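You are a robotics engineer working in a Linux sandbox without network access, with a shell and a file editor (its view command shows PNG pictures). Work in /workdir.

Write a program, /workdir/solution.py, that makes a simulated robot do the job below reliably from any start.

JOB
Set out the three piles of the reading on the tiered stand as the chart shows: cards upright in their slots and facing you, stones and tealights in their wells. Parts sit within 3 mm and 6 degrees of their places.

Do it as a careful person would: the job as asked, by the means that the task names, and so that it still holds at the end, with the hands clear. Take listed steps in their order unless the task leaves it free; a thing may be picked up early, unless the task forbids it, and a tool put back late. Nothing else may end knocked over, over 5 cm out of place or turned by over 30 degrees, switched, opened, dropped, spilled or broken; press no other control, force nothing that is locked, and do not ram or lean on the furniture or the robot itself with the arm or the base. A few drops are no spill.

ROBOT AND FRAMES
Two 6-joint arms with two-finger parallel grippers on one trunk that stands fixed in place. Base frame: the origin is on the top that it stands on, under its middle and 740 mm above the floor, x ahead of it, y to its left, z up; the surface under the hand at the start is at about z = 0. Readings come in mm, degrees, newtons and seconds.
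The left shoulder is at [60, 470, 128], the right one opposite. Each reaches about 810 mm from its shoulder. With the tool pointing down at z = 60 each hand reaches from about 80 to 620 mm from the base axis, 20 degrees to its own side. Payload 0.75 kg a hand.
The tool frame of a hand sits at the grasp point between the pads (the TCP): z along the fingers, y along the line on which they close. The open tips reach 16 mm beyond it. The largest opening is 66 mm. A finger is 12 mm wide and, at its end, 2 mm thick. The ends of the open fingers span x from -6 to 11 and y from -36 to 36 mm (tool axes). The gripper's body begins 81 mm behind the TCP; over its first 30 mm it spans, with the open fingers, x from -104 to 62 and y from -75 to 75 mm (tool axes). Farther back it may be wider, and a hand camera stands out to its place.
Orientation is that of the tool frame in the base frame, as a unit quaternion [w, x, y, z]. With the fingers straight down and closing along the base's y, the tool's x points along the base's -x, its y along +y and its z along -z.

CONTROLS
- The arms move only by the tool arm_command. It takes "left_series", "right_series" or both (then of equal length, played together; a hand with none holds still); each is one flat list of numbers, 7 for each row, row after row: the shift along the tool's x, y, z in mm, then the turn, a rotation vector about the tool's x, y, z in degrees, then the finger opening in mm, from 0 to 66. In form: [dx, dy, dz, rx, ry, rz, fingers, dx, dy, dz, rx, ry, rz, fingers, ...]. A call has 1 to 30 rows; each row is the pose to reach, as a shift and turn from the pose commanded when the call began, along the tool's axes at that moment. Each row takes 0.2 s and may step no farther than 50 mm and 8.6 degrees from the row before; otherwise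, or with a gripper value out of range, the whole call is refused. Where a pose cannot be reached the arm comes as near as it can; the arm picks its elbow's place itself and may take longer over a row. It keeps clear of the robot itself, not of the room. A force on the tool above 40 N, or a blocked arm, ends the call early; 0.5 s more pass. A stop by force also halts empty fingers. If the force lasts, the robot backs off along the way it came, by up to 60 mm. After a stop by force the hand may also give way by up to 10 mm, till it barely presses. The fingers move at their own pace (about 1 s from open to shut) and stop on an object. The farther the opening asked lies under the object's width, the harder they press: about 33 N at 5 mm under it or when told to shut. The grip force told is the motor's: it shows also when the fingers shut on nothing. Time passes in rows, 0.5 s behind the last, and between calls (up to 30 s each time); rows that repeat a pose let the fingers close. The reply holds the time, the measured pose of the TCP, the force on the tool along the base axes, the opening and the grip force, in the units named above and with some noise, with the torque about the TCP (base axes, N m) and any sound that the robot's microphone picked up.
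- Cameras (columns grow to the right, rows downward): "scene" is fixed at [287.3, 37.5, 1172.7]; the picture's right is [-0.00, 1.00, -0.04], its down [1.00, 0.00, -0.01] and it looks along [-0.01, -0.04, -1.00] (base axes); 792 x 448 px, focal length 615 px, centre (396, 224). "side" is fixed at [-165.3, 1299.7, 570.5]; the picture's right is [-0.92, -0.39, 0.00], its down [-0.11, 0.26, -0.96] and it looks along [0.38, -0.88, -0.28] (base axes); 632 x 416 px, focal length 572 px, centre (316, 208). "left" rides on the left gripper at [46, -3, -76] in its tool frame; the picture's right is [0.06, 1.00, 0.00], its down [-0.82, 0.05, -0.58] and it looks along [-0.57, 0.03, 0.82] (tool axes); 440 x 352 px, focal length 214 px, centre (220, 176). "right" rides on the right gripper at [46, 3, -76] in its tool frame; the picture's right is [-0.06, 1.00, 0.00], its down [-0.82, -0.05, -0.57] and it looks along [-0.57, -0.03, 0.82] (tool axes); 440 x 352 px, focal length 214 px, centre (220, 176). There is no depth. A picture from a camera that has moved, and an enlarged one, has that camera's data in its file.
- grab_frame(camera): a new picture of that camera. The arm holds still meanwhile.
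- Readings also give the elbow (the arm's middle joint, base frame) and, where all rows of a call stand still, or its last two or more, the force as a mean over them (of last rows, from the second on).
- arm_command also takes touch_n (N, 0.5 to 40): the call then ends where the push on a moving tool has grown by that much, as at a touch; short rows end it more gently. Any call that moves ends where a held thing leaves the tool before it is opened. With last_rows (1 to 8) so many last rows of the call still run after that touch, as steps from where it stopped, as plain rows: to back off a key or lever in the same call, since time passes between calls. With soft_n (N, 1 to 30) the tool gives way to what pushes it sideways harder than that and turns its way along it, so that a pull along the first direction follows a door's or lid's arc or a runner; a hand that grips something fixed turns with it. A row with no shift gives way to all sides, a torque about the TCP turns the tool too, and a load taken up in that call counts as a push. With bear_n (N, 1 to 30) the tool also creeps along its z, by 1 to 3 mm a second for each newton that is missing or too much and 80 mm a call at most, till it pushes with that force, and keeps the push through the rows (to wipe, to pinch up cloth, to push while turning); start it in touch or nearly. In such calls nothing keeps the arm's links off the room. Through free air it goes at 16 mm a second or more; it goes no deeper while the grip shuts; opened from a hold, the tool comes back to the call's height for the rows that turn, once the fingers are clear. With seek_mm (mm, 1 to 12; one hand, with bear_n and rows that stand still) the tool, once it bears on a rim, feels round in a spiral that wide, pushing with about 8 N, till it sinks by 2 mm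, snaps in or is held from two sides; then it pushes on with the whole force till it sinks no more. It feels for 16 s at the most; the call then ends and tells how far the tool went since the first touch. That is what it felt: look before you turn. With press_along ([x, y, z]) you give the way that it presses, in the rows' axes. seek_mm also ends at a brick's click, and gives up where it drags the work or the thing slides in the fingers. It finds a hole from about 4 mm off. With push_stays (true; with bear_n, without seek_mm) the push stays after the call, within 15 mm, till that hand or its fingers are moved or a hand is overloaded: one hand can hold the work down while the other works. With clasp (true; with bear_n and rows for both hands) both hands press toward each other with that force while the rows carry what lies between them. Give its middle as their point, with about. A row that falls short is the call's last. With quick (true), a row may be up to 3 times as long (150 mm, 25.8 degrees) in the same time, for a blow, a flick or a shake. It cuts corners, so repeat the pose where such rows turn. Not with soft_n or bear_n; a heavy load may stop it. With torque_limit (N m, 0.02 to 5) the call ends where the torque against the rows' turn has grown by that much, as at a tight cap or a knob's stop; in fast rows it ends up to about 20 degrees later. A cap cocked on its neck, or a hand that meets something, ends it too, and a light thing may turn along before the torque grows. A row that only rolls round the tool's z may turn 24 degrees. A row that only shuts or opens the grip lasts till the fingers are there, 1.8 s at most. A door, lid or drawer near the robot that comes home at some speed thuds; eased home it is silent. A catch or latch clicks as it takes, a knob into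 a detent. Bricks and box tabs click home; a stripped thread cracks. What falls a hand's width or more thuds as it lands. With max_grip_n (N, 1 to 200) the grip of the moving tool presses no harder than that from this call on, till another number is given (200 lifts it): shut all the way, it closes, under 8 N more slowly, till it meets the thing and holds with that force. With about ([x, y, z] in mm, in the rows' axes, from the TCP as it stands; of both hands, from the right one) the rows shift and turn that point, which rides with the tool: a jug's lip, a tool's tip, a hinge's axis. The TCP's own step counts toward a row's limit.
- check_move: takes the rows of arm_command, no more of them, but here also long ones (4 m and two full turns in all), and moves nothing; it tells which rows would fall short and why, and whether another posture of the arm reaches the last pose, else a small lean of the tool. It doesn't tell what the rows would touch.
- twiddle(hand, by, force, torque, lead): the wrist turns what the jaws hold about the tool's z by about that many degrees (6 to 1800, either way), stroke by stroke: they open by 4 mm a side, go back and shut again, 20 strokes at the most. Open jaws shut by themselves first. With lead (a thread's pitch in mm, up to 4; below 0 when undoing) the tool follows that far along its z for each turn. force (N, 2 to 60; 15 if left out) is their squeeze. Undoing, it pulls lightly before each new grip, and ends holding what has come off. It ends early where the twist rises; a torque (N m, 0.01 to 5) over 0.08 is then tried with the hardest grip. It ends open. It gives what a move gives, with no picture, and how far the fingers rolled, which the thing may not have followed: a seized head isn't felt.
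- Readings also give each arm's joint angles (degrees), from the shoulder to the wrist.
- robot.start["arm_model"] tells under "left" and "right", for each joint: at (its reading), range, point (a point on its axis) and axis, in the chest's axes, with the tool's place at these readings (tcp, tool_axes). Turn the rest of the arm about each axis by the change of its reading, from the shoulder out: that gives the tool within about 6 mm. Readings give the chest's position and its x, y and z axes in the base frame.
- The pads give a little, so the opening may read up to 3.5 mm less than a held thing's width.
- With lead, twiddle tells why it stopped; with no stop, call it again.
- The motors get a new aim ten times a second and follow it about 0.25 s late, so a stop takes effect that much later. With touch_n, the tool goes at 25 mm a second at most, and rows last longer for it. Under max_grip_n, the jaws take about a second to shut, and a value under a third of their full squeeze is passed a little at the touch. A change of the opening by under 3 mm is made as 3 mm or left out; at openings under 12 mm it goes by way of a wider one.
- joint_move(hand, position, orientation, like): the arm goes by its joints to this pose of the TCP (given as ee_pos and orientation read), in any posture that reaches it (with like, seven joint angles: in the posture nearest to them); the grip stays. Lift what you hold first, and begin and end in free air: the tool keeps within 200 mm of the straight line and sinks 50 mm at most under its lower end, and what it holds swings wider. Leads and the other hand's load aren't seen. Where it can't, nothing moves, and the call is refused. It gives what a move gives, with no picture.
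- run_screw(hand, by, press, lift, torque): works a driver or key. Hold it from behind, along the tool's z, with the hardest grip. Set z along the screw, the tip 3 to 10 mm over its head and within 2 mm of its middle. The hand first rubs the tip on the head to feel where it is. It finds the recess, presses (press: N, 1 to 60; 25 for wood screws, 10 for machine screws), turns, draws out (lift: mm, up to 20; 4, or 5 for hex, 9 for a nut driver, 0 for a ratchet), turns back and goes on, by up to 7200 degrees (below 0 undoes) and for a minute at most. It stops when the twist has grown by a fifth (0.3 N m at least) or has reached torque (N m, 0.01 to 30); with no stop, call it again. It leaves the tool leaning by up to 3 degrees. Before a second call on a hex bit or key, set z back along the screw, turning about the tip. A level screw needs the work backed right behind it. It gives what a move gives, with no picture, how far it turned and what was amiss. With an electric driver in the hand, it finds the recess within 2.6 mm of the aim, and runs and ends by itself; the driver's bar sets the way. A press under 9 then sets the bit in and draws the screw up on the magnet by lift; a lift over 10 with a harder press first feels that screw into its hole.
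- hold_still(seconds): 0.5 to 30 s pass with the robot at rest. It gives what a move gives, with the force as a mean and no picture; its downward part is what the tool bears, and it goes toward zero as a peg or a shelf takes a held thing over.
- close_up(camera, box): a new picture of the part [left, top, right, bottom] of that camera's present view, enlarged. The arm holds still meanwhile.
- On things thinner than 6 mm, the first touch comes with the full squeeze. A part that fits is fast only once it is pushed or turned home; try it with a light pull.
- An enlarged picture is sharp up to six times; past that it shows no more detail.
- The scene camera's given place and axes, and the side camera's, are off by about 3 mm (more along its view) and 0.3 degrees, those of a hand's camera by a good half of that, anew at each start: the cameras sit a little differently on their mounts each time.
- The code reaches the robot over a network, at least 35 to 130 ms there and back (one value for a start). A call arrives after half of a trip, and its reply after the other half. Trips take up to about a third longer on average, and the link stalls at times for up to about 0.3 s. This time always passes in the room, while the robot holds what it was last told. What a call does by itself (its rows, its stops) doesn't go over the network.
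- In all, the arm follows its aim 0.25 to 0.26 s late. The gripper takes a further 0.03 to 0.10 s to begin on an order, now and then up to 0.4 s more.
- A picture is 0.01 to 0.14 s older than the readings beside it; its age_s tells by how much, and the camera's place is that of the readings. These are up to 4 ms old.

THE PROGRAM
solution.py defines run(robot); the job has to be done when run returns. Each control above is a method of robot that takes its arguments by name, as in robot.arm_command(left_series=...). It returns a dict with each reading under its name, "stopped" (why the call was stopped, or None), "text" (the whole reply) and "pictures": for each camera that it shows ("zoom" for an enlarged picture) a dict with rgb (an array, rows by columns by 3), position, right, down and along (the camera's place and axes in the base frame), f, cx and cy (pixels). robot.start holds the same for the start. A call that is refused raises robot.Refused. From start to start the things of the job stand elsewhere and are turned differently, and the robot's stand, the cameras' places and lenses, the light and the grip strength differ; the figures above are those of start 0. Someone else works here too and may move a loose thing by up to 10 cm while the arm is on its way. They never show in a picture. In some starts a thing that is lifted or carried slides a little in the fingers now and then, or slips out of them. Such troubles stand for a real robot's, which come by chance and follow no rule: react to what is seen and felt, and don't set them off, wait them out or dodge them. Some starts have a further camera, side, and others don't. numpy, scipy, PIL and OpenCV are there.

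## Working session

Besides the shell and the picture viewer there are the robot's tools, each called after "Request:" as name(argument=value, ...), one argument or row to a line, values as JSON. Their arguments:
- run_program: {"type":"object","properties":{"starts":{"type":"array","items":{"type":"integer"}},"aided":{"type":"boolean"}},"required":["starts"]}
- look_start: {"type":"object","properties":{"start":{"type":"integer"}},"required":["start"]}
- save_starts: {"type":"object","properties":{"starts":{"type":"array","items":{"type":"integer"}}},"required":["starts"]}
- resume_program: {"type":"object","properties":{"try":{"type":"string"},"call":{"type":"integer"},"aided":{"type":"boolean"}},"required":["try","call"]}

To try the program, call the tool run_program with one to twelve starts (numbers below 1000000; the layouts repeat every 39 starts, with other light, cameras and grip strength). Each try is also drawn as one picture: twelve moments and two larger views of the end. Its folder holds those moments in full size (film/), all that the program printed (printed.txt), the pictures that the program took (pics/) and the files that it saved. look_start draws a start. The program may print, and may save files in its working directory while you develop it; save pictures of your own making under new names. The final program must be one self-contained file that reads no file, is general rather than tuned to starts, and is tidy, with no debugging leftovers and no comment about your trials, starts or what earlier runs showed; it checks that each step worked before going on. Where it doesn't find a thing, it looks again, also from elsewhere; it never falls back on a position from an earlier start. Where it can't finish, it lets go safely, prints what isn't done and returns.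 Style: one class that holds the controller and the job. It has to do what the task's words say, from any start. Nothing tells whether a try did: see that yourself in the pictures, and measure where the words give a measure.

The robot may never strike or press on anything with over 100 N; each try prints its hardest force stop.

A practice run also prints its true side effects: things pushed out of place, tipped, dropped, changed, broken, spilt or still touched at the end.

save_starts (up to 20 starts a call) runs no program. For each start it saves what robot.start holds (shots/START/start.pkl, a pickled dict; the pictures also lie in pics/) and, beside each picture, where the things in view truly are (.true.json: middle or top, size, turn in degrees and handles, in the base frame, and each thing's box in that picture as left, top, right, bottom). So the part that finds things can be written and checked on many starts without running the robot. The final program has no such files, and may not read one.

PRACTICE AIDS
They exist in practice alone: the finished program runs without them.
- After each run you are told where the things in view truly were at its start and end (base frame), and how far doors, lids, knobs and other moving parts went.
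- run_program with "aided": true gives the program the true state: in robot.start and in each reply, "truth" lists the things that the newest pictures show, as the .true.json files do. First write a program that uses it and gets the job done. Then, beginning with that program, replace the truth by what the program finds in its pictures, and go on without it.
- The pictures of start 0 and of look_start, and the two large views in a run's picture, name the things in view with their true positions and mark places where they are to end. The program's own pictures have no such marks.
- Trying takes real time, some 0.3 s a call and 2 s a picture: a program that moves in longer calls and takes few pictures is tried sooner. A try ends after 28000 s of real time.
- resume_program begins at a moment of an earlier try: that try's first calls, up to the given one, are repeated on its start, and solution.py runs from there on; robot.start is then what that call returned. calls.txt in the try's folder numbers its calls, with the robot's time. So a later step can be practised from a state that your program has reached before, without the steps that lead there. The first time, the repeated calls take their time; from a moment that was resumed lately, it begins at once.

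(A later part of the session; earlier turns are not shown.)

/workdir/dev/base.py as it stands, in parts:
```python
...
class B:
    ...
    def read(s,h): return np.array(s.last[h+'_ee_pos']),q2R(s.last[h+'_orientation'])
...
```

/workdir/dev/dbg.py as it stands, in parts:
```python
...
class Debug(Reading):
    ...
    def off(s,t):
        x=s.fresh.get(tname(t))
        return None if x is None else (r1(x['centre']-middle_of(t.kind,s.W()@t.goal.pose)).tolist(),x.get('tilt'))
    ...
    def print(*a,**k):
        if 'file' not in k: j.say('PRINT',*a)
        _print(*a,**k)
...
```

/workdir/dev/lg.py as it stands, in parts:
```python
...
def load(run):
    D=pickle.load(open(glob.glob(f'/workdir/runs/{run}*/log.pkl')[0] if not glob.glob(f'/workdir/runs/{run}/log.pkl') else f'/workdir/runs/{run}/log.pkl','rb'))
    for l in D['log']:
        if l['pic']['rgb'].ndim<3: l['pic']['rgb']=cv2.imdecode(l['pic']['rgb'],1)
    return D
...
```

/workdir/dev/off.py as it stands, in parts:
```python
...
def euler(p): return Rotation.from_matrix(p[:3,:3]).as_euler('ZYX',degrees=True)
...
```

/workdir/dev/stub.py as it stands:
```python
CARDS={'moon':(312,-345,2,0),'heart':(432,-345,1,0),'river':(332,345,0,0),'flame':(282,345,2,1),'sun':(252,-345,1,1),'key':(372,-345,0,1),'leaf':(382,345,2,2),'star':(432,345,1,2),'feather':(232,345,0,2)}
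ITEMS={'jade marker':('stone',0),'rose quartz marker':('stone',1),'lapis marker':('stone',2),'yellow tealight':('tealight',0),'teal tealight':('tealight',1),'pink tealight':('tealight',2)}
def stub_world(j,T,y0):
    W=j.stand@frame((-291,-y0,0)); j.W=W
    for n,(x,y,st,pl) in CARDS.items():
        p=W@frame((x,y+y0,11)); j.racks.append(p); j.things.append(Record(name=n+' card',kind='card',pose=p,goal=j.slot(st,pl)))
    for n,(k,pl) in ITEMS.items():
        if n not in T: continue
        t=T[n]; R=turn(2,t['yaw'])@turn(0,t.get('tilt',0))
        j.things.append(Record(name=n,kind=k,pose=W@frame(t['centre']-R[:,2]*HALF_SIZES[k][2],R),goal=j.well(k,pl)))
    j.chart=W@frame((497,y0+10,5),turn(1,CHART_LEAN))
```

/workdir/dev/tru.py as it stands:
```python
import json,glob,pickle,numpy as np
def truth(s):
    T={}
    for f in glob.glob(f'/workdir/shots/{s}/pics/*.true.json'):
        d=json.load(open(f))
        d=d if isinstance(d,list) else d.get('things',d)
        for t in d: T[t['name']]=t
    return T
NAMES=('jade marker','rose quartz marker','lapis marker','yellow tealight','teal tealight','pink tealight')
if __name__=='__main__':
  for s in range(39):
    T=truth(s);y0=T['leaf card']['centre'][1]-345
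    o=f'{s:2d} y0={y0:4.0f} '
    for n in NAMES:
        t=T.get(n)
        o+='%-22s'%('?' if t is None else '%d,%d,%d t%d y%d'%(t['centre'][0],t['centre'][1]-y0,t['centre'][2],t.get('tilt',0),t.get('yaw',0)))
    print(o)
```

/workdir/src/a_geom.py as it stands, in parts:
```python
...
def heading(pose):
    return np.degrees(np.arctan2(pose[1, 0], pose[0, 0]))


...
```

```bash
cd /workdir && cat dev/dbg.py dev/exp4.py dev/off.py dev/cards.py dev/st.py dev/n.sh dev/ed.py dev/lg.py b.sh; cat dev/full.py
```

```text
import pickle, time, traceback
np.set_printoptions(suppress=True, precision=1, linewidth=200)
TNAMES={'top card of pile 1':'moon card','middle card of pile 1':'heart card','low card of pile 1':'river card','top card of pile 2':'flame card','middle card of pile 2':'sun card','low card of pile 2':'key card',
 'top card of pile 3':'leaf card','middle card of pile 3':'star card','low card of pile 3':'feather card','green stone':'jade marker','pink stone':'rose quartz marker','blue stone':'lapis marker','yellow tealight':'yellow tealight','teal tealight':'teal tealight','pink tealight':'pink tealight'}
def tname(t): return next(v for k,v in TNAMES.items() if k in t.name)
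def r1(x): return np.round(np.asarray(x,float),1)
class Debug(Reading):
    limit=1700
    def __init__(s, robot):
        s.log=[]; s.truth={}; s.calls=-1; s.tag=''; s.t0=time.time(); s.notes=open('notes.txt','w'); s.t=0; s.fresh={}
        class Spy:
            start=robot.start; Refused=robot.Refused
            def __getattr__(_,n):
                def f(**k):
                    s.calls+=1
                    if s.t>s.limit: raise KeyError('budget')
                    r=getattr(robot,n)(**k); s.t=r.get('t',s.t)
                    if r.get('pictures'): s.fresh={t['name']:t for t in r.get('truth') or []}; s.truth.update(s.fresh)
                    if r.get('stopped') or 'ound' in r['text'].replace('round',''): s.say('REPLY',r.get('stopped'),[l for l in r['text'].split('\n') if 'ound' in l],r.get('left_joint angles'),r.get('right_joint angles'))
                    return r
                return f
        s.calls=0
        super().__init__(Spy())
    def say(s,*a):
        print(f'[{s.calls} t={s.t:.0f} p{len(s.log)-1}]',*a,file=s.notes,flush=True)
    def view(s, picture, arm):
        v=super().view(picture, arm)
        if not any(picture is p for p in s.robot.start['pictures'].values()):
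            pic=dict(picture); pic['rgb']=cv2.imencode('.png',picture['rgb'])[1]
            s.log.append(dict(pic=pic,pose=v.pose.copy(),balls=v.balls.astype(np.float32),camera=v.camera,tag=s.tag,t=s.t,call=s.calls,truth=s.fresh,
               arms=[dict(read_q=a.read_q,error=a.error.copy(),mount=a.mount,base=a.base,tool=a.tool,width=a.width,grip=getattr(a,'grip',None),held=a.held and a.held.name) for a in s.arms],
               things=[dict(name=t.name,kind=t.kind,pose=t.pose,exact=t.exact) for t in s.things],racks=list(s.racks),chart=s.chart))
            v.n=len(s.log)-1; v.truth=s.fresh
        return v
    def anchor(s,arm,*a):
        s.say('ANCHOR',arm.name,r1(arm.q-arm.goal) if arm.goal is not None else ''); super().anchor(arm,*a)
    def W(s):
        y0=round(s.stand[1,3]/50)*50
        return frame((291,y0,0))@invert(s.stand)
    def vs(s,thing,pose,truth=None):
        t=(s.fresh if truth is None else truth).get(tname(thing))
        if t is None or pose is None: return 'no truth'
        p=s.W()@pose
        return f"err {r1(middle_of(thing.kind,p)-t['centre'])} tilt {angle_between(p[:3,2],UP):.1f}/{t.get('tilt')}"
    def fitted(s,what,view,thing,fit):
        if what=='stand':
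            s.say('   steady',view.camera,fit.count,round(fit.share,2),r1(difference(view.pose,fit.pose)))
        else: s.say('   fit',what,tname(thing),view.camera,fit.count,round(fit.share,2),s.vs(thing,fit.pose,view.truth))
    def stage(s,what,arm,*a):
        if what=='plan':
            leg,t=arm,a[0]; s.tag=tname(t)
            if leg is None: s.say('== DONE' if t.done else '== NO PLAN',tname(t),r1(middle_of(t.kind,t.pose)-middle_of(t.kind,t.goal.pose)),'true',s.off(t)); return
            T=t.pose@leg.grip
            s.say('== plan',tname(t),leg.arm.name,round(leg.cost,1),'goal' if leg.target is t.goal else ('stop',r1(leg.target.pose[:3,3]),r1(leg.target.pose[:3,2])),'z',T[:3,2].round(2).tolist(),'at',r1(middle_of(t.kind,t.pose)),'off',r1(middle_of(t.kind,t.pose)-middle_of(t.kind,t.goal.pose)))
        elif what=='shut': s.say('  shut',arm.width,arm.squeeze,'idle',arm.idle_squeeze)
        elif what=='gauged': s.say('  gauged foot-goal',r1(difference(arm.held.goal.pose,arm.tool@invert(arm.aim))[:5]),'sq',arm.squeeze)
        elif what=='down': s.downs=getattr(s,'downs',[])+[f'{a[0]:.1f}/{a[1]:.1f}']
        elif what=='seated': s.say('  seated',*s.downs,r1(difference(arm.held.goal.pose,arm.tool@invert(arm.aim))[:5]),'pad',r1(place(invert(arm.held.goal.pose)@arm.tool@invert(arm.aim),(0,0,128))[0])); s.downs=[]
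        elif what=='toss': s.say('  toss',a[2],'tip',round(a[3],1),'w',arm.width,'lean',round(difference(a[1],a[0].pose)[4],1),'true',s.off(a[0]))
        elif what=='lean': s.say('  lean',round(a[1],1),'true',s.off(a[0]))
        elif what=='off':
            s.say('  off true',s.off(a[0]))
    def off(s,t):
        x=s.fresh.get(tname(t))
        return None if x is None else (r1(x['centre']-middle_of(t.kind,s.W()@t.goal.pose)).tolist(),x.get('tilt'))
    def save(s):
        pickle.dump(dict(log=s.log,stand=s.stand,scene_pose=s.scene_pose,greys=s.greys,start=s.robot.start,things=[{k:(vars(v) if k=='goal' else v) for k,v in vars(t).items()} for t in s.things],error=[a.error for a in s.arms]),open('log.pkl','wb'))
        _print('calls',s.calls,'pics',len(s.log),'t',round(s.t),'real',round(time.time()-s.t0),'cpu',round(time.process_time()))
_print=print
def debug_run(robot,f):
    global print
    j=Debug(robot)
    def print(*a,**k):
        if 'file' not in k: j.say('PRINT',*a)
        _print(*a,**k)
    try: f(j)
    except Exception: _print(traceback.format_exc()[-1500:])
    finally: j.save()
def cards_only(j):
    j.limit=1300
    rng=np.random.default_rng(int(abs(j.robot.start['left_ee_pos'][0])*10))
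    j.survey()
    def top():
        for a in j.arms: j.park(a)
        j.tag='top'; j.look(); j.zoom(None,place(j.stand,box_corners((0,0,60),(105,185,0))))
    cards=[t for t in j.in_turn() if t.kind=='card']
    for rnd in range(2):
        for c in cards:
            if c.pose is None: continue
            try:
                j.locate(c); leg=j.plan(c); j.stage('plan',leg,c)
                if leg: j.carry(c,leg)
            except Trouble as t:
                print(tname(c),t)
                if 'left the tool' in str(t) or 'slipped' in str(t) or 'not where' in str(t):
                    top(); print('   lies',j.fresh.get(tname(c))and{k:j.fresh[tname(c)].get(k) for k in('centre','yaw','tilt')},'call',j.calls); c.pose=None
        top()
        if j.t>720: break
def run(robot): debug_run(robot,cards_only)
import sys,pickle,time,glob; sys.path.insert(0,'/workdir/dev')
exec(''.join(open(f).read() for f in sorted(glob.glob('/workdir/src/[a-z]_*.py'))));exec(open('/workdir/dev/stub.py').read())
from tru import truth
from lg import *
np.set_printoptions(suppress=True,precision=2,linewidth=200)
def offline(s):
    j=Reading(Record(start=pickle.load(open(f'/workdir/shots/{s}/start.pkl','rb'))));T=truth(s);y0=T['leaf card']['centre'][1]-345
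    j.stand=frame((291,y0,0));stub_world(j,T,y0);j.surveyed=True
    for t in j.things: t.exact=True;t.done=False;t.false_leads=[]
    for a in j.arms: a.q=np.array([-8.0*a.side,-28,105,0,100,-8.0*a.side]);a.goal=a.q;a.tool=forward(a.shoulder,a.q)
    return j
def at(D,n):
    """the controller's state at picture n, and that view"""
    j=Reading(Record(start=D['start']));l=D['log'][n];j.stand=D['stand'];j.chart=l['chart'];j.racks=l['racks'];j.greys=D.get('greys',{});j.scene_pose=D.get('scene_pose');j.surveyed=True
    j.things=[]
    for t,u in zip(l['things'],D['things']):
        r=Record(**{**u,**t});r.goal=Record(**u['goal']);r.false_leads=[];j.things.append(r)
    for a,x in zip(j.arms,l['arms']):
        a.error=x['error'];a.read=forward(a.base,x['read_q']);a.width=x['width'];j.correct(a);a.goal=a.q;a.grip=x['grip'];a.held=next((t for t in j.things if t.name==x['held']),None)
    v=make_view(l['pic'],l['pose'],l['balls'].astype(float));v.camera=l['camera'];v.tag=l['tag'];v.l=l;v.truth=l.get('truth');v.zoom=v.f/D['start']['pictures'][v.camera]['f']
    return j,v
def euler(p): return Rotation.from_matrix(p[:3,:3]).as_euler('ZYX',degrees=True)
def draw(v,P,col=(255,0,0),im=None):
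    im=np.clip(v.rgb*1.3,0,255).astype(np.uint8) if im is None else im
    for p in project(v,P): cv2.circle(im,tuple(np.clip(p*4,-9999,9999).round().astype(int).tolist()),3,col,-1,shift=2)
    return im
exec(open('/workdir/dev/dbg.py').read().split('class Debug')[0])
np.set_printoptions(suppress=True,precision=2,linewidth=200)
import sys,re,glob
for run in sys.argv[1:]:
  for d in sorted(glob.glob(f'/workdir/runs/{run}*')):
    try: L=open(d+'/notes.txt').read().split('\n')
    except: continue
    cur=None;g=None
    for l in L:
        l=re.sub(' +',' ',l)
        if '== plan' in l: cur=l.split('== plan ')[1][:70]; 
        if 'gauged' in l: g=l.split('foot-goal')[1].split('sq')[0]
        if 'seated' in l: s=l.split('seated')[1]; n=len(s.split('[')[0].split()); s='['+s.split('[')[1]
        if 'off true' in l and 'card' in cur and 'goal' in cur and int(l[1:].split()[0])<1100:
            c=cur.split()
            print(d[-11:],c[0],c[2],cur.split(' z ')[1].split(']')[0]+']','g',g,'n',n,s,'->',l.split('off true')[1])
import sys,pickle,glob,re
pat=sys.argv[1]
for run in sys.argv[2:]:
  for f in sorted(glob.glob(f'/workdir/runs/{run}*/log.pkl')):
    D=pickle.load(open(f,'rb'));H={}
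    for i,l in enumerate(D['log']):
        for n,t in (l.get('truth') or {}).items():
            if re.search(pat,n):
                k=(tuple(int(c) for c in t['centre']),t.get('tilt'))
                h=H.setdefault(n,[])
                if not h or h[-1][1]!=k: h.append((f"{round(l['t'])}:{l['tag'].split()[0] if l['tag'] else ''}",k))
    for n,h in H.items():
        if n.endswith('card'): h=[x for x in h if x[1][0][2] in (88,113,138) and abs(x[1][0][1])<260]
        print(f.split('/')[-2],n,' '.join(f'{a} {k[0][0]},{k[0][1]},{k[0][2]}/{k[1]}' for a,k in h))
#!/bin/bash
# notes without the bulk: n.sh run [pattern]
grep -E "${2:-==|PRINT|REPLY|lean|seated|off true}" /workdir/runs/$1*/notes.txt -h | sed 's/np.float64//g; s/  */ /g' | cut -c1-190
A='/workdir/src/a_geom.py';B='/workdir/src/b_edges.py';C='/workdir/src/c_find.py';D='/workdir/src/d_motion.py';E='/workdir/src/e_look.py';F='/workdir/src/f_handle.py';G='/workdir/src/g_job.py';DBG='/workdir/dev/dbg.py'
def sub(f,a,b):
    s=open(f).read(); assert s.count(a)==1,(f,a,s.count(a)); open(f,'w').write(s.replace(a,b))
def between(f,a,b,new):
    s=open(f).read(); assert s.count(a)==1,(f,a,s.count(a)); i=s.index(a); j=len(s) if b is None else s.index(b,i+1); open(f,'w').write(s[:i]+new+s[j:])
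import pickle,numpy as np,cv2,glob
def load(run):
    D=pickle.load(open(glob.glob(f'/workdir/runs/{run}*/log.pkl')[0] if not glob.glob(f'/workdir/runs/{run}/log.pkl') else f'/workdir/runs/{run}/log.pkl','rb'))
    for l in D['log']:
        if l['pic']['rgb'].ndim<3: l['pic']['rgb']=cv2.imdecode(l['pic']['rgb'],1)
    return D
def tile(ims,name,cols=4,size=(440,352)):
    ims=[cv2.resize(np.clip(i,0,255).astype(np.uint8),size,interpolation=cv2.INTER_AREA) if size else np.clip(i,0,255).astype(np.uint8) for i in ims]
    while len(ims)%cols: ims.append(ims[0]*0)
    cv2.imwrite('/workdir/view/'+name,np.vstack([np.hstack(ims[i:i+cols]) for i in range(0,len(ims),cols)])[...,::-1])
def label(im,t): return cv2.putText(np.ascontiguousarray(np.clip(im,0,255).astype(np.uint8)),t,(4,14),0,.45,(255,255,0),1)
def mont(L,idx,name,cols=4,size=(440,352)):
    tile([label(cv2.resize(L[i]['pic']['rgb'],(440,352)),f"{i} {L[i]['tag']} {L[i]['camera']}") for i in idx],name,cols,size)
if __name__=='__main__':
    import sys
    L=load(sys.argv[1])['log']; idx=eval('['+sys.argv[2]+']'); idx=[j for i in idx for j in (i if isinstance(i,range) else [i])]
    c=min(len(idx),int(sys.argv[3]) if len(sys.argv)>3 else 4); mont(L,idx,'m.png',c,(440,352) if c<4 else (330,264))
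#!/bin/bash
cd /workdir; cat src/[a-z]_*.py > solution.py
if [ -n "$1" ]; then cat dev/dbg.py dev/$1.py >> solution.py; fi
python3 -m py_compile solution.py && wc -l solution.py
def run(robot): debug_run(robot,lambda j:j.lay_out())
```

```bash
cd /workdir; for s in 1 8 9; do echo "--- $s"; dev/n.sh 021_start$s '== plan|toss|off true' | sed 's/ z \[.*//' | head -60; done
```

```text
--- 1
[60 t=115 p26] == plan leaf card left 3.3 goal
[115 t=177 p34] toss 12.0 tip -3.9 w 17.8 lean -0.1 true ([0.0, 1.0, 0.0], 0)
[117 t=179 p35] off true ([0.0, 1.0, 0.0], 0)
[117 t=179 p35] == plan moon card right 3.4 goal
[148 t=225 p39] toss 12.0 tip -3.2 w 18.1 lean 0.1 true ([0.0, -1.0, 0.0], 0)
[150 t=227 p40] off true ([0.0, -1.0, 0.0], 0)
[150 t=227 p40] == plan star card left 2.3 goal
[184 t=278 p44] toss 12.0 tip -2.8 w 17.5 lean -0.3 true ([0.0, 1.0, 0.0], 0)
[186 t=280 p45] off true ([0.0, 1.0, 0.0], 0)
[186 t=280 p45] == plan heart card right 2.3 goal
[217 t=331 p49] toss 12.0 tip -3.2 w 18.1 lean 0.3 true ([0.0, -1.0, 0.0], 0)
[219 t=333 p50] off true ([0.0, -1.0, 0.0], 0)
[219 t=333 p50] == plan feather card left 1.6 goal
[252 t=382 p54] toss 12.0 tip -3.2 w 18.1 lean 0.0 true ([0.0, 1.0, 0.0], 0)
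[254 t=384 p55] off true ([0.0, 1.0, 0.0], 0)
[254 t=384 p55] == plan flame card left 1.0 goal
[286 t=430 p59] toss 12.0 tip -3.4 w 18.1 lean 0.2 true ([0.0, 1.0, 0.0], 0)
[288 t=432 p60] off true ([0.0, 1.0, 0.0], 0)
[288 t=432 p60] == plan sun card right 0.5 goal
[324 t=485 p64] toss 12.0 tip -2.8 w 18.1 lean 0.4 true ([-1.0, 1.0, 0.0], 0)
[326 t=487 p65] off true ([-1.0, 1.0, 0.0], 0)
[326 t=487 p65] == plan key card right 0.1 goal
[360 t=537 p69] toss 12.0 tip -4.0 w 18.1 lean -1.5 true ([-1.0, -1.0, 0.0], 1)
[362 t=539 p70] off true ([-1.0, -1.0, 0.0], 1)
[362 t=539 p70] == plan river card left 0.0 goal
[395 t=586 p74] toss 12.0 tip -3.2 w 18.1 lean 0.0 true ([0.0, 1.0, 0.0], 0)
[397 t=589 p75] off true ([0.0, 1.0, 0.0], 0)
[401 t=598 p77] == plan leaf card right 0.1 goal
[443 t=649 p83] toss 12.0 tip -2.4 w 18.1 lean 0.2 true ([0.0, -2.0, 0.0], 0)
[445 t=651 p84] off true ([0.0, -2.0, 0.0], 0)
[445 t=651 p84] == plan moon card left 0.1 goal
[477 t=697 p88] toss 12.0 tip -3.3 w 18.1 lean 0.1 true ([0.0, 1.0, 0.0], 0)
[479 t=699 p89] off true ([0.0, 1.0, 0.0], 0)
[479 t=699 p89] == plan star card right 0.0 goal
[511 t=743 p93] toss 12.0 tip -2.9 w 18.1 lean 0.3 true ([0.0, 0.0, 0.0], 0)
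[513 t=745 p94] off true ([0.0, 0.0, 0.0], 0)
[513 t=745 p94] == plan heart card left 0.0 goal
[545 t=790 p98] toss 12.0 tip -3.2 w 18.1 lean 0.1 true ([-1.0, 0.0, 0.0], 0)
[547 t=792 p99] off true ([-1.0, 0.0, 0.0], 0)
[547 t=792 p99] == plan feather card right 0.0 goal
[591 t=848 p105] toss 12.0 tip -3.2 w 18.1 lean 0.7 true ([-1.0, 1.0, 0.0], 0)
[593 t=851 p106] off true ([-1.0, 1.0, 0.0], 0)
[593 t=851 p106] == plan flame card left 0.9 goal
[627 t=899 p110] toss 12.0 tip -2.9 w 18.3 lean -0.2 true ([0.0, 1.0, 0.0], 0)
[629 t=901 p111] off true ([0.0, 1.0, 0.0], 0)
[629 t=901 p111] == plan sun card left 0.4 goal
[662 t=948 p115] toss 12.0 tip -2.8 w 18.1 lean 0.4 true ([0.0, 1.0, 0.0], 0)
[664 t=950 p116] off true ([0.0, 1.0, 0.0], 0)
[664 t=950 p116] == plan key card left 0.2 goal
[713 t=1014 p121] toss 12.0 tip -3.4 w 18.1 lean -0.0 true ([-1.0, 1.0, 0.0], 0)
[715 t=1016 p122] off true ([-1.0, 1.0, 0.0], 0)
[715 t=1016 p122] == plan river card left 0.1 goal
[747 t=1059 p127] toss 12.0 tip -4.0 w 18.1 lean 0.2 true ([0.0, -1.0, 0.0], 0)
[749 t=1062 p128] off true ([0.0, -1.0, 0.0], 0)
--- 8
[65 t=126 p29] == plan leaf card left 3.3 goal
[96 t=170 p33] toss 12.0 tip -3.1 w 18.3 lean -1.0 true ([-1.0, 1.0, 0.0], 1)
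[98 t=172 p34] off true ([-1.0, 1.0, 0.0], 1)
[98 t=172 p34] == plan moon card right 3.2 goal
[131 t=220 p38] toss 12.0 tip -4.6 w 18.3 lean -0.7 true ([-1.0, 0.0, 0.0], 1)
[133 t=222 p39] off true ([-1.0, 0.0, 0.0], 1)
[133 t=222 p39] == plan star card left 2.2 goal
[167 t=274 p44] toss 12.0 tip -4.3 w 18.3 lean 0.2 true ([0.0, 1.0, 0.0], 0)
[169 t=276 p45] off true ([0.0, 1.0, 0.0], 0)
[169 t=276 p45] == plan heart card right 2.2 goal
[232 t=360 p52] toss 12.0 tip -2.0 w 18.3 lean 0.3 true ([-1.0, 0.0, 0.0], 0)
[234 t=362 p53] off true ([-1.0, 0.0, 0.0], 0)
[234 t=362 p53] == plan feather card left 1.6 goal
[267 t=412 p57] toss 12.0 tip -3.0 w 18.3 lean 0.4 true ([0.0, -1.0, 0.0], 0)
[269 t=414 p58] off true ([0.0, -1.0, 0.0], 0)
[269 t=414 p58] == plan flame card left 1.0 goal
[314 t=476 p64] toss 12.0 tip -3.2 w 18.3 lean 0.2 true ([0.0, 2.0, 0.0], 0)
[316 t=478 p65] off true ([0.0, 2.0, 0.0], 0)
[316 t=478 p65] == plan sun card right 0.4 goal
[386 t=565 p72] toss 12.0 tip -4.2 w 18.3 lean -0.7 true ([-1.0, -1.0, 0.0], 1)
[388 t=568 p73] off true ([-1.0, -1.0, 0.0], 1)
[388 t=568 p73] == plan key card right 0.2 goal
[490 t=684 p82] toss 12.0 tip -2.9 w 18.3 lean -0.1 true ([0.0, -1.0, 0.0], 0)
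[492 t=687 p83] off true ([0.0, -1.0, 0.0], 0)
[492 t=687 p83] == plan river card left 0.0 goal
[524 t=734 p87] toss 12.0 tip -2.8 w 18.3 lean 0.4 true ([-1.0, 1.0, 0.0], 0)
[526 t=736 p88] off true ([-1.0, 1.0, 0.0], 0)
--- 9
[73 t=140 p32] == plan moon card right 3.4 goal
[119 t=200 p38] toss 12.0 tip -2.7 w 18.0 lean -1.2 true ([-2.0, -1.0, 0.0], 1)
[121 t=202 p39] off true ([-2.0, -1.0, 0.0], 1)
[121 t=202 p39] == plan leaf card left 3.2 goal
[237 t=333 p55] toss 12.0 tip -3.9 w 18.4 lean -3.8 true ([-4.0, 1.0, 0.0], 4)
[239 t=335 p56] off true ([-4.0, 1.0, 0.0], 4)
[239 t=335 p56] == plan heart card right 2.4 goal
[270 t=386 p60] toss 12.0 tip -3.4 w 18.0 lean 0.3 true ([-0.0, 0.0, 0.0], 0)
[272 t=389 p61] off true ([-0.0, 0.0, 0.0], 0)
[272 t=389 p61] == plan star card left 5.7 goal
[301 t=439 p65] toss 12.0 tip -5.0 w 18.4 lean -0.3 true ([-0.0, 0.0, 0.0], 0)
[303 t=441 p66] off true ([-0.0, 0.0, 0.0], 0)
[303 t=441 p66] == plan feather card left 1.7 goal
[336 t=491 p70] toss 12.0 tip -3.7 w 18.0 lean 0.2 true ([0.0, 1.0, 0.0], 0)
[338 t=494 p71] off true ([0.0, 1.0, 0.0], 0)
[338 t=494 p71] == plan flame card left 1.0 goal
[375 t=546 p77] toss 12.0 tip -3.0 w 18.4 lean 0.0 true ([-1.0, 1.0, 0.0], 0)
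[377 t=548 p78] off true ([-1.0, 1.0, 0.0], 0)
[377 t=548 p78] == plan sun card right 0.5 goal
[409 t=598 p82] toss 12.0 tip -3.2 w 18.4 lean 0.4 true ([-1.0, 1.0, 0.0], 0)
[411 t=600 p83] off true ([-1.0, 1.0, 0.0], 0)
[411 t=600 p83] == plan key card right 0.2 goal
[457 t=664 p88] toss 12.0 tip -2.3 w 18.4 lean -0.2 true ([-1.0, -1.0, 0.0], 0)
[459 t=667 p89] off true ([-1.0, -1.0, 0.0], 0)
[459 t=667 p89] == plan river card left 0.0 goal
[494 t=718 p93] toss 12.0 tip -3.9 w 18.0 lean 0.0 true ([0.0, -1.0, 0.0], 0)
[496 t=720 p94] off true ([0.0, -1.0, 0.0], 0)
```

```bash
cd /workdir && dev/n.sh 021_start2/ . 2>/dev/null | head -0; grep -E "." runs/021_start2/notes.txt | sed 's/np.float64//g; s/  */ /g' | cut -c1-200 | awk 'NR>20 && NR<100'
```

```text
[57 t=108 p24] steady right 116 0.78 [ 0.1 -0.7 -1.8 -0.3 -0.2 -0.1]
[59 t=114 p25] fit card moon card right 207 0.54 err [ 7.9 -3.4 0.2] tilt 0.2/0
[59 t=114 p25] fit card key card right 122 0.82 err [ 9.1 -2.8 0.4] tilt 0.2/0
[68 t=141 p28] fit card feather card left 324 0.81 err [ 4.3 -0.1 0.7] tilt 0.9/0
[71 t=148 p29] fit card sun card right 247 0.63 err [ 6. -5.1 0.3] tilt 0.3/0
[74 t=154 p30] fit card leaf card left 177 0.9 err [3.9 1.2 0.4] tilt 0.8/0
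[85 t=186 p34] == plan moon card right 3.2 goal z [0.0, 0.77, -0.64] at [ 321. -355.4 82.2] off [ -48.8 -466.8 -55.8]
[87 t=188 p35] steady right 71 0.88 [-1.6 0.5 -2.1 0.2 -0. -0.3]
[87 t=188 p35] fit card moon card right 249 0.67 err [ 2.2 -1.5 5.5] tilt 0.4/0
[87 t=188 p35] fit card moon card right 200 0.57 err [ 4.8 -0.5 0.8] tilt 0.6/0
[91 t=197 p35] shut 0.0 29.8 idle 21.7
[96 t=209 p36] steady left 84 0.81 [-0.9 0.3 -0.9 -0.1 -0.2 0.2]
[96 t=209 p36] fit card moon card left 305 0.85 err [-0.9 0.3 8.7] tilt 1.6/2
[96 t=209 p36] gauged foot-goal [ 0.1 -0.8 48.7 -0.1 1.6] sq 30.0
[98 t=210 p37] steady left 90 0.86 [-0.4 0.4 -1.5 -0.2 -0.4 0.2]
[98 t=210 p37] fit card moon card left 311 0.86 err [-0.4 0.3 8.6] tilt 1.8/2
[98 t=210 p37] gauged foot-goal [ 0.4 -1. 26.6 -0.3 1.7] sq 29.6
[110 t=223 p38] steady left 92 0.72 [-2.4 -1.2 1. -0.2 0.2 0.5]
[110 t=223 p38] fit card moon card left 300 0.84 err [ 1. -0.6 6.6] tilt 1.9/2
[110 t=223 p38] gauged foot-goal [ 1.7 -2.1 21.7 0.4 1.9] sq 30.1
[127 t=240 p39] steady left 111 0.85 [-0.5 -1.1 2.1 -0.2 0.1 0.3]
[127 t=240 p39] fit card moon card left 309 0.86 err [ 0.8 -0.5 5.8] tilt 2.3/3
[127 t=240 p39] gauged foot-goal [ 2.1 -2.4 23.8 -0.7 2.2] sq 29.9
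[142 t=256 p40] steady left 74 0.73 [ 0.7 0.1 -1.3 -0.4 0. 0.2]
[142 t=256 p40] fit card moon card left 300 0.83 err [0.5 2. 6.2] tilt 1.8/2
[142 t=256 p40] gauged foot-goal [-2.8 2. 25.3 -0. 1.8] sq 30.0
[155 t=269 p41] steady left 111 0.85 [-2. -1.6 2. -0.3 0.1 0.5]
[155 t=269 p41] fit card moon card left 295 0.82 err [ 1.6 -1.4 6.5] tilt 2.4/2
[155 t=269 p41] gauged foot-goal [ 1.2 0.2 23.6 1.3 2. ] sq 29.8
[167 t=280 p42] steady left 111 0.87 [-2. -0.7 1.6 -0.3 0.2 0.5]
[167 t=280 p42] fit card moon card left 304 0.85 err [ 1.1 -1.2 6.3] tilt 2.0/2
[167 t=280 p42] gauged foot-goal [-0.4 -3.3 24.4 -0.1 2. ] sq 30.0
[184 t=297 p43] steady left 93 0.82 [ 0.2 0.9 -0.3 -0.2 0.1 0.3]
[184 t=297 p43] fit card moon card left 313 0.87 err [1. 2.3 7. ] tilt 2.0/2
[184 t=297 p43] gauged foot-goal [ 2.6 2.9 25. 0.5 1.9] sq 30.2
[200 t=313 p44] steady left 97 0.74 [-0.9 -1.5 2.8 -0.2 0.1 0.3]
[200 t=313 p44] fit card moon card left 306 0.85 err [ 2.4 -1.7 4.6] tilt 2.0/2
[200 t=313 p44] gauged foot-goal [-0.9 -3.7 22.7 0.9 1.9] sq 30.1
[202 t=314 p45] steady left 90 0.69 [-2.1 -0.7 1.8 -0.1 0.2 0.3]
[202 t=314 p45] fit card moon card left 312 0.87 err [ 1.6 -0.4 5.9] tilt 2.0/2
[202 t=314 p45] gauged foot-goal [-4.9 -0.4 25.9 -0. 2. ] sq 30.5
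[210 t=325 p45] PRINT the top card of pile 1 does not go in
[213 t=327 p46] steady left 105 0.72 [-2.3 -1.3 2.7 -0.1 0.2 0.3]
[213 t=327 p46] fit card moon card left 311 0.86 err [ 1.3 -1.4 5.4] tilt 2.0/2
[213 t=327 p46] gauged foot-goal [ 1.1 -3.6 41.4 -1. 1.7] sq 30.4
[215 t=328 p47] steady left 102 0.8 [ 1.3 1.5 -1.4 -0.2 -0.1 0.3]
[215 t=328 p47] fit card moon card left 311 0.86 err [0.5 3.8 7.8] tilt 1.7/2
[215 t=328 p47] gauged foot-goal [ 0.5 3.1 25.8 -0.5 1.6] sq 30.4
[231 t=344 p48] steady left 97 0.76 [-3.4 -1.1 1.1 -0.3 0.3 0.6]
[231 t=344 p48] fit card moon card left 296 0.83 err [ 1.3 -0.9 6. ] tilt 2.2/2
[231 t=344 p48] gauged foot-goal [ 0.1 -2.4 22.1 1.1 1.8] sq 30.1
[249 t=361 p49] steady left 109 0.87 [-3. -1.2 -0.2 -0.5 0.3 0.5]
[249 t=361 p49] fit card moon card left 297 0.83 err [ 0.4 -0.2 7.2] tilt 2.3/3
[249 t=361 p49] gauged foot-goal [ 1.9 -2.6 25.3 -1.1 2. ] sq 30.5
[260 t=372 p50] steady left 81 0.81 [ 0.4 0.8 -1.2 -0.3 0. 0.5]
[260 t=372 p50] fit card moon card left 310 0.86 err [0.5 2.7 7.4] tilt 1.9/2
[260 t=372 p50] gauged foot-goal [-0.9 2.6 25.4 -0.1 1.9] sq 30.3
[270 t=381 p51] steady left 89 0.81 [-0.3 0.6 -1.2 -0.3 0.1 0.6]
[270 t=381 p51] fit card moon card left 304 0.84 err [-0.1 2.8 7.6] tilt 1.7/2
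[270 t=381 p51] gauged foot-goal [-0.1 1.2 25.6 0.3 1.6] sq 30.2
[282 t=394 p52] steady left 96 0.76 [-0.6 0.6 -1.9 -0.4 0.1 0.6]
[282 t=394 p52] fit card moon card left 306 0.85 err [0.4 3.7 7.3] tilt 2.4/2
[282 t=394 p52] gauged foot-goal [-1. 1.4 25.3 1.4 2. ] sq 30.4
[284 t=395 p53] steady left 89 0.78 [ 0.2 0.7 -1.1 -0.3 0.1 0.5]
[284 t=395 p53] fit card moon card left 307 0.85 err [0.5 3.5 7.8] tilt 2.1/2
[284 t=395 p53] gauged foot-goal [ 0.9 -3.7 24.8 -0.1 2.1] sq 30.5
[296 t=407 p54] steady left 101 0.8 [ 0.3 0.4 -1.9 -0.4 0.1 0.4]
[296 t=407 p54] fit card moon card left 299 0.82 err [-0.4 3.3 7.4] tilt 2.1/2
[296 t=407 p54] gauged foot-goal [ 2.1 -1.5 25.5 -0.6 2. ] sq 29.8
[309 t=419 p55] steady left 89 0.71 [-2.5 -1. -0.8 -0.5 0.3 0.7]
[309 t=419 p55] fit card moon card left 317 0.88 err [0.4 0.9 7.1] tilt 2.1/3
[309 t=419 p55] gauged foot-goal [-3.2 -1.7 25.1 0.3 2. ] sq 29.7
[321 t=432 p55] PRINT the top card of pile 1 does not go in
[324 t=436 p56] steady left 47 0.8 [-1.6 1.1 1.6 0. 0.2 -0.2]
[324 t=436 p56] fit card moon card left 300 0.83 err [1.8 0.9 7.9] tilt 2.8/3
[324 t=436 p56] gauged foot-goal [-84.3 -2.9 -7.1 -1.4 2.5] sq 30.1
[326 t=438 p57] steady left 85 0.76 [-1.8 1.9 0.3 0.1 0.3 -0.1]
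[326 t=438 p57] fit card moon card left 306 0.85 err [1.4 0.8 7.6] tilt 2.1/2
[326 t=438 p57] gauged foot-goal [-84.2 -1.6 -26.3 -0.3 2. ] sq 29.5
```

```bash
cd /workdir && grep -E -B6 -A3 "REPLY" runs/021_start3/notes.txt runs/021_start6/notes.txt -h | sed 's/np.float64//g; s/  */ /g' | cut -c1-330
```

```text
[211 t=334 p54] off true ([-1.0, -1.0, 0.0], 0)
[211 t=334 p54] == plan feather card left 1.6 goal z [0.01, -0.5, -0.87] at [231.7 343.5 81.8] off [-54. 463.6 -6.2]
[214 t=342 p55] steady left 57 0.75 [-2.2 -0.7 -0.5 0. 0. -0.1]
[214 t=342 p55] fit card feather card left 327 0.94 err [ 1.5 -1.5 -2.1] tilt 0.2/0
[214 t=342 p55] fit card feather card left 326 0.93 err [ 0.9 -1.5 -1.1] tilt 0.2/0
[217 t=351 p55] shut 0.0 33.0 idle 24.8
[221 t=363 p55] REPLY stopped in row 17 (right hand): the arm was blocked (upper arm on something outside); the commanded pose is now the measured one [] [62.7, 39.3, 0.0, 42.9, 14.9, 74.7, -32.0] [23.5, -53.1, 0.0, 154.5, 53.1, 44.1, 42.8]
[221 t=363 p55] PRINT the right arm was stopped in row 17 (right hand): the arm was blocked (upper arm on something outside); the commanded pose is now the measured one
[221 t=363 p55] ANCHOR left [0. 0. 0. 0. 0. 0.]
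[223 t=364 p55] ANCHOR right [-0.2 0. -0. 0.3 0.1 -0.4]
[225 t=367 p55] REPLY stopped in row 3 (right hand): the arm was blocked (upper arm on something outside); the commanded pose is now the measured one [] [62.7, 39.3, 0.0, 42.8, 15.0, 74.6, -32.0] [23.3, -53.3, 0.0, 157.3, 52.5, 37.3, 47.6]
[225 t=367 p55] PRINT the right arm was stopped in row 3 (right hand): the arm was blocked (upper arm on something outside); the commanded pose is now the measured one
[225 t=367 p55] ANCHOR left [0. 0. 0. 0. 0. 0.]
[227 t=371 p55] ANCHOR right [-0.4 -0.1 -0.3 3.4 4.1 -3.8]
[229 t=373 p55] REPLY stopped in row 4 (right hand): the arm was blocked; the commanded pose is now the measured one [] [44.4, -2.4, 0.0, 104.1, 24.6, 62.2, -58.2] [27.3, -47.3, 0.0, 152.6, 50.2, 40.5, 46.4]
[229 t=373 p55] PRINT the right arm was stopped in row 4 (right hand): the arm was blocked; the commanded pose is now the measured one
[229 t=373 p55] ANCHOR left [0. 0. 0. 0. 0. 0.]
[231 t=376 p55] ANCHOR right [ 0.1 -0. 0. -0.3 -0.1 0.4]
--
[291 t=451 p63] toss 12.0 tip -2.5 w 18.0 lean -0.6 true ([-1.0, 2.0, 0.0], 0)
[293 t=453 p64] steady right 43 0.74 [-0.2 -0.8 1.4 -0.1 -0.1 -0.2]
[293 t=453 p64] fit card flame card right 303 0.9 err [ 1.5 -2.4 -1.8] tilt 0.3/0
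[293 t=453 p64] fit card flame card right 297 0.87 err [ 0.5 -3.4 -0.8] tilt 0.5/0
[293 t=453 p64] off true ([-1.0, 2.0, 0.0], 0)
[293 t=453 p64] == plan sun card right 0.5 goal z [-0.0, 0.34, -0.94] at [ 249.9 -347.6 81.8] off [ -77.5 -345.7 -31.2]
[295 t=460 p64] REPLY stopped in row 9 (right hand): the arm was blocked; the commanded pose is now the measured one [] [8.1, -27.7, 0.0, 105.0, -0.2, 101.6, 3.6] [37.7, -38.0, 0.0, 124.7, 0.8, 58.4, 35.9]
[295 t=460 p64] ANCHOR right [0. 0. 0. 0. 0. 0.]
[296 t=461 p64] PRINT sun card the right arm was stopped in row 9 (right hand): the arm was blocked; the commanded pose is now the measured one
[296 t=461 p64] == plan key card right 0.1 goal z [-0.01, 0.17, -0.98] at [ 369.1 -347.3 81.7] off [ 83.7 -345.2 -6.3]
--
[274 t=446 p62] toss 12.0 tip -5.4 w 18.2 lean -0.0 true ([-1.0, 1.0, 0.0], 0)
[276 t=448 p63] steady right 27 0.84 [-0.9 0.4 -0.8 0.1 -0.1 -0.2]
[276 t=448 p63] fit card flame card right 284 0.75 err [-0.1 -1.7 0.6] tilt 0.1/0
[276 t=448 p63] fit card flame card right 275 0.72 err [ 0.6 -0.9 0.1] tilt 0.1/0
[276 t=448 p63] off true ([-1.0, 1.0, 0.0], 0)
[276 t=448 p63] == plan sun card right 0.5 goal z [0.01, 0.34, -0.94] at [ 253.7 -340.2 81.9] off [ -76.3 -345.5 -31.1]
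[278 t=455 p63] REPLY stopped in row 9 (right hand): the arm was blocked; the commanded pose is now the measured one [] [8.7, -27.2, 0.0, 104.9, -2.4, 101.3, 10.1] [35.3, -40.3, 0.0, 122.1, 0.5, 56.1, 35.1]
[278 t=455 p63] ANCHOR right [0. 0. 0. 0. 0. 0.]
[279 t=456 p63] PRINT sun card the right arm was stopped in row 9 (right hand): the arm was blocked; the commanded pose is now the measured one
[279 t=456 p63] == plan key card right 0.1 goal z [0.0, 0.17, -0.98] at [ 373.6 -339.9 81.9] off [ 85.5 -345.1 -6.1]
```

```bash
cd /workdir && ls runs/021_start3 runs/021_start3/film; sed -n '219,232p;293,297p' runs/021_start3/calls.txt | cut -c1-250
```

```text
runs/021_start3:
calls.txt
film
film.png
log.pkl
notes.txt
pics
printed.txt
solution.py

runs/021_start3/film:
00_0s.png
01_38s.png
02_67s.png
03_122s.png
04_146s.png
05_203s.png
06_254s.png
07_359s.png
08_449s.png
09_614s.png
10_718s.png
11_778s.png
219 354.1 s arm_command
220 358.8 s arm_command
221 362.8 s arm_command
222 363.6 s joint_move
223 364.5 s arm_command
224 365.5 s joint_move
225 366.8 s arm_command
226 367.6 s joint_move
227 370.8 s arm_command
228 371.6 s joint_move
229 372.9 s arm_command
230 373.7 s joint_move
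231 375.6 s arm_command
232 376.4 s joint_move
293 453.2 s grab_frame
294 457.9 s arm_command
295 460.1 s arm_command
296 460.9 s joint_move
297 463.1 s arm_command
```

View /workdir/runs/021_start3/film.png

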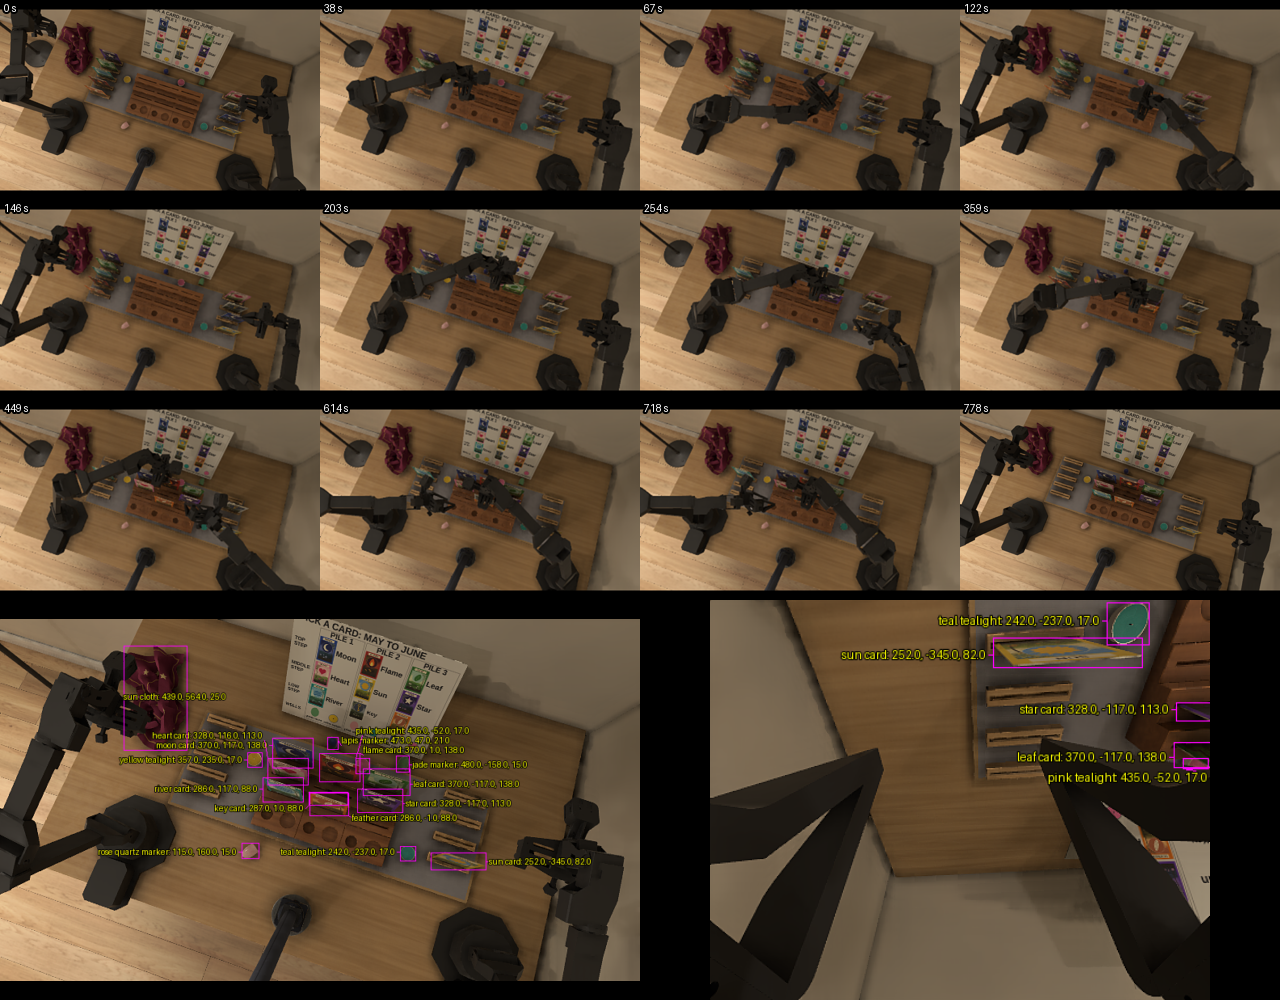

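```bash
cd /workdir && ls shots/3/pics shots/6/pics; python3 - <<'E'
import cv2,glob,numpy as np
fs=[f for s in (0,3,6,5) for f in glob.glob(f'shots/{s}/pics/*side.png')]
fs+= [f for s in range(39) for f in glob.glob(f'shots/{s}/pics/*side.png')]
print(fs[:8])
ims=[cv2.resize(cv2.imread(f),(632,416)) for f in fs[:4]]
cv2.imwrite('view/m.png',np.vstack([np.hstack(ims[:2]),np.hstack(ims[2:4])]))
E
```

```text
shots/3/pics:
000_left.json
000_left.png
000_left.true.json
000_right.json
000_right.png
000_right.true.json
000_scene.json
000_scene.png
000_scene.true.json
000_side.json
000_side.png
000_side.true.json

shots/6/pics:
000_left.json
000_left.png
000_left.true.json
000_right.json
000_right.png
000_right.true.json
000_scene.json
000_scene.png
000_scene.true.json
000_side.json
000_side.png
000_side.true.json
['shots/0/pics/000_side.png', 'shots/3/pics/000_side.png', 'shots/6/pics/000_side.png', 'shots/5/pics/000_side.png', 'shots/0/pics/000_side.png', 'shots/1/pics/000_side.png', 'shots/2/pics/000_side.png', 'shots/3/pics/000_side.png']
```

View /workdir/view/m.png

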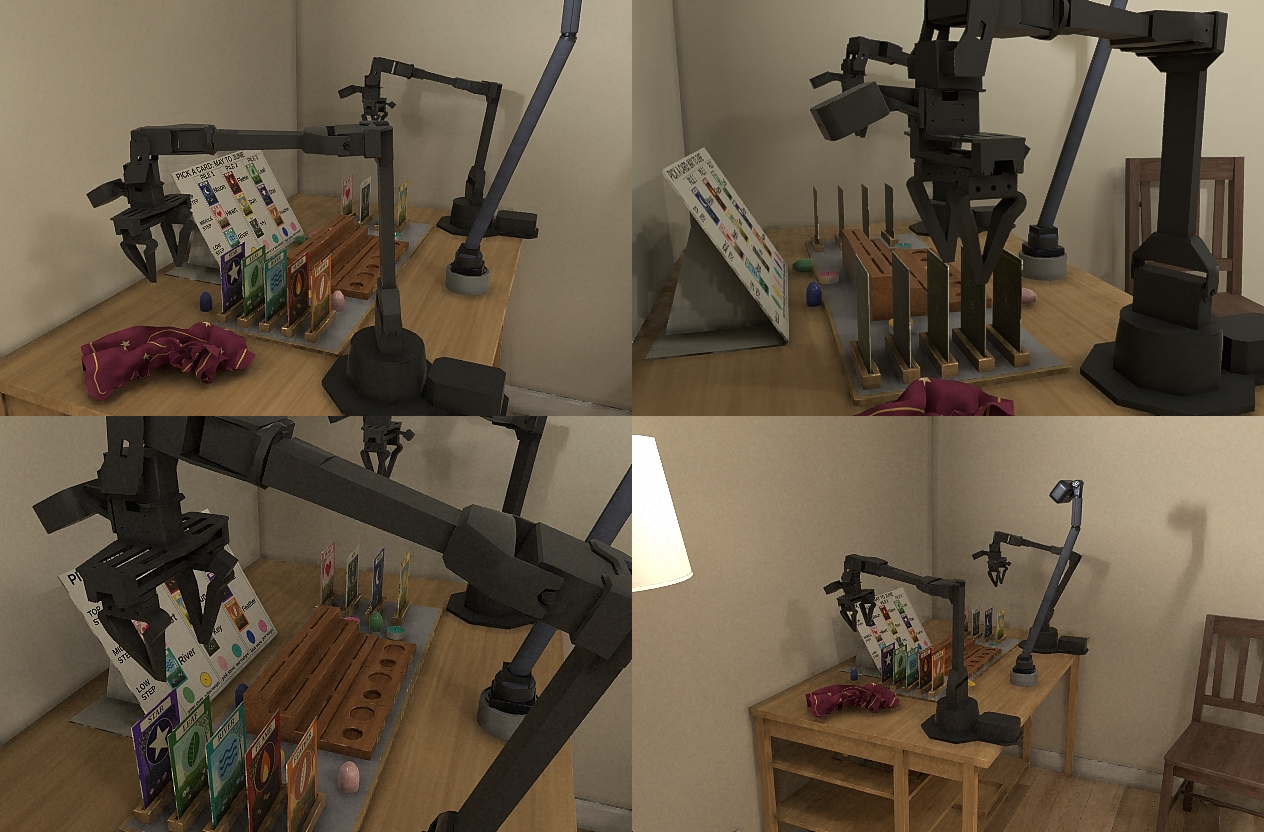

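```bash
cd /workdir && head -22 runs/021_start2/notes.txt | sed 's/np.float64//g; s/  */ /g' | cut -c1-200; cat > dev/t20.py <<'E'
exec(open('/workdir/dev/off.py').read())
D=load(sys.argv[1])
ims=[np.clip(t['face'],0,255).astype(np.uint8) for t in D['things'] if t['kind']=='card']
D2=load(sys.argv[2])
ims2=[np.clip(t['face'],0,255).astype(np.uint8) for t in D2['things'] if t['kind']=='card']
cv2.imwrite('/workdir/view/m.png',cv2.resize(np.vstack([np.hstack(ims),np.hstack(ims2)]),None,fx=1.5,fy=1.5)[...,::-1])
for d in (D,D2):
    print(d['stand'][:3,3],heading(d['stand']))
    seen_=set()
    for i,l in enumerate(d['log']):
        if l['chart'] is not None:
            k=tuple(np.round(l['chart'][:3,3],1))
            if k not in seen_: seen_.add(k); print(i,l['camera'],k,euler(l['chart']))
E
python3 dev/t20.py 021_start2 021_start1; sed -n 1,5p dev/lg.py >/dev/null
```

```text
[0 t=0 p-1] ANCHOR left 
[2 t=1 p-1] ANCHOR right 
[12 t=19 p1] steady left 415 0.86 [-7.9 -5.6 4. -1.2 -0. 2.6]
[14 t=23 p2] steady left 261 0.82 [ 1.7 -1.5 -1.6 0.2 -0.2 -0.1]
[17 t=31 p3] steady left 191 0.92 [ 0.9 -1.6 -0.3 -0.2 0. -0.2]
[19 t=33 p4] steady left 348 0.84 [-0.6 1.1 -0.4 0.3 0.1 0.1]
[22 t=42 p5] steady left 296 0.85 [ 1.9 1.5 1.5 0.2 -0. -0.1]
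[24 t=47 p6] steady left 282 0.82 [-0.2 -0.3 0.7 0.1 0.3 0.3]
[26 t=51 p7] steady left 313 0.9 [-0.6 0.5 0.3 -0.1 0. 0. ]
[28 t=55 p8] steady left 100 0.9 [-0.2 -0.3 -2.1 -0. 0.1 0.1]
[38 t=66 p16] fit card river card left 200 0.89 err [3.2 0.8 0.4] tilt 0.6/0
[38 t=66 p16] fit card flame card left 262 0.68 err [3.8 1. 0.4] tilt 0.7/0
[38 t=66 p16] fit card star card left 180 0.51 err [8.8 1.7 0.1] tilt 0.3/0
[41 t=73 p17] steady right 167 0.85 [-25.9 8.9 4. 1.9 4.6 -3.1]
[43 t=77 p18] steady right 116 0.89 [12.1 4.9 -3.6 -0.2 -1.8 -1. ]
[46 t=85 p19] steady right 33 0.82 [-0.8 0.4 -2.7 -0.2 0.6 -0.3]
[48 t=87 p20] steady right 291 0.81 [ 1.9 -4.2 -1.5 -0.1 -0.7 -0.9]
[51 t=96 p21] steady right 206 0.85 [-0.9 -1.1 -1.3 -0.2 0.3 -0.1]
[53 t=100 p22] steady right 173 0.69 [-2.7 2.4 1.1 0.4 0.6 0.1]
[55 t=104 p23] steady right 321 0.87 [-1.5 2. 3. 0.7 0.3 0.5]
[57 t=108 p24] steady right 116 0.78 [ 0.1 -0.7 -1.8 -0.3 -0.2 -0.1]
[59 t=114 p25] fit card moon card right 207 0.54 err [ 7.9 -3.4 0.2] tilt 0.2/0
[289.68  -7.2    0.  ] 0.3997248564068757
1 left (np.float64(506.5), np.float64(6.8), np.float64(1.4)) [-4.32 29.78  0.14]
10 left (np.float64(506.4), np.float64(6.2), np.float64(4.4)) [-4.45 30.32 -0.17]
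[290.44   5.91   0.  ] 0.06402361073268169
1 left (np.float64(518.0), np.float64(26.5), np.float64(1.5)) [-5.18 29.62  0.98]
10 left (np.float64(516.2), np.float64(26.5), np.float64(3.8)) [-5.8  30.6  -0.09]
```

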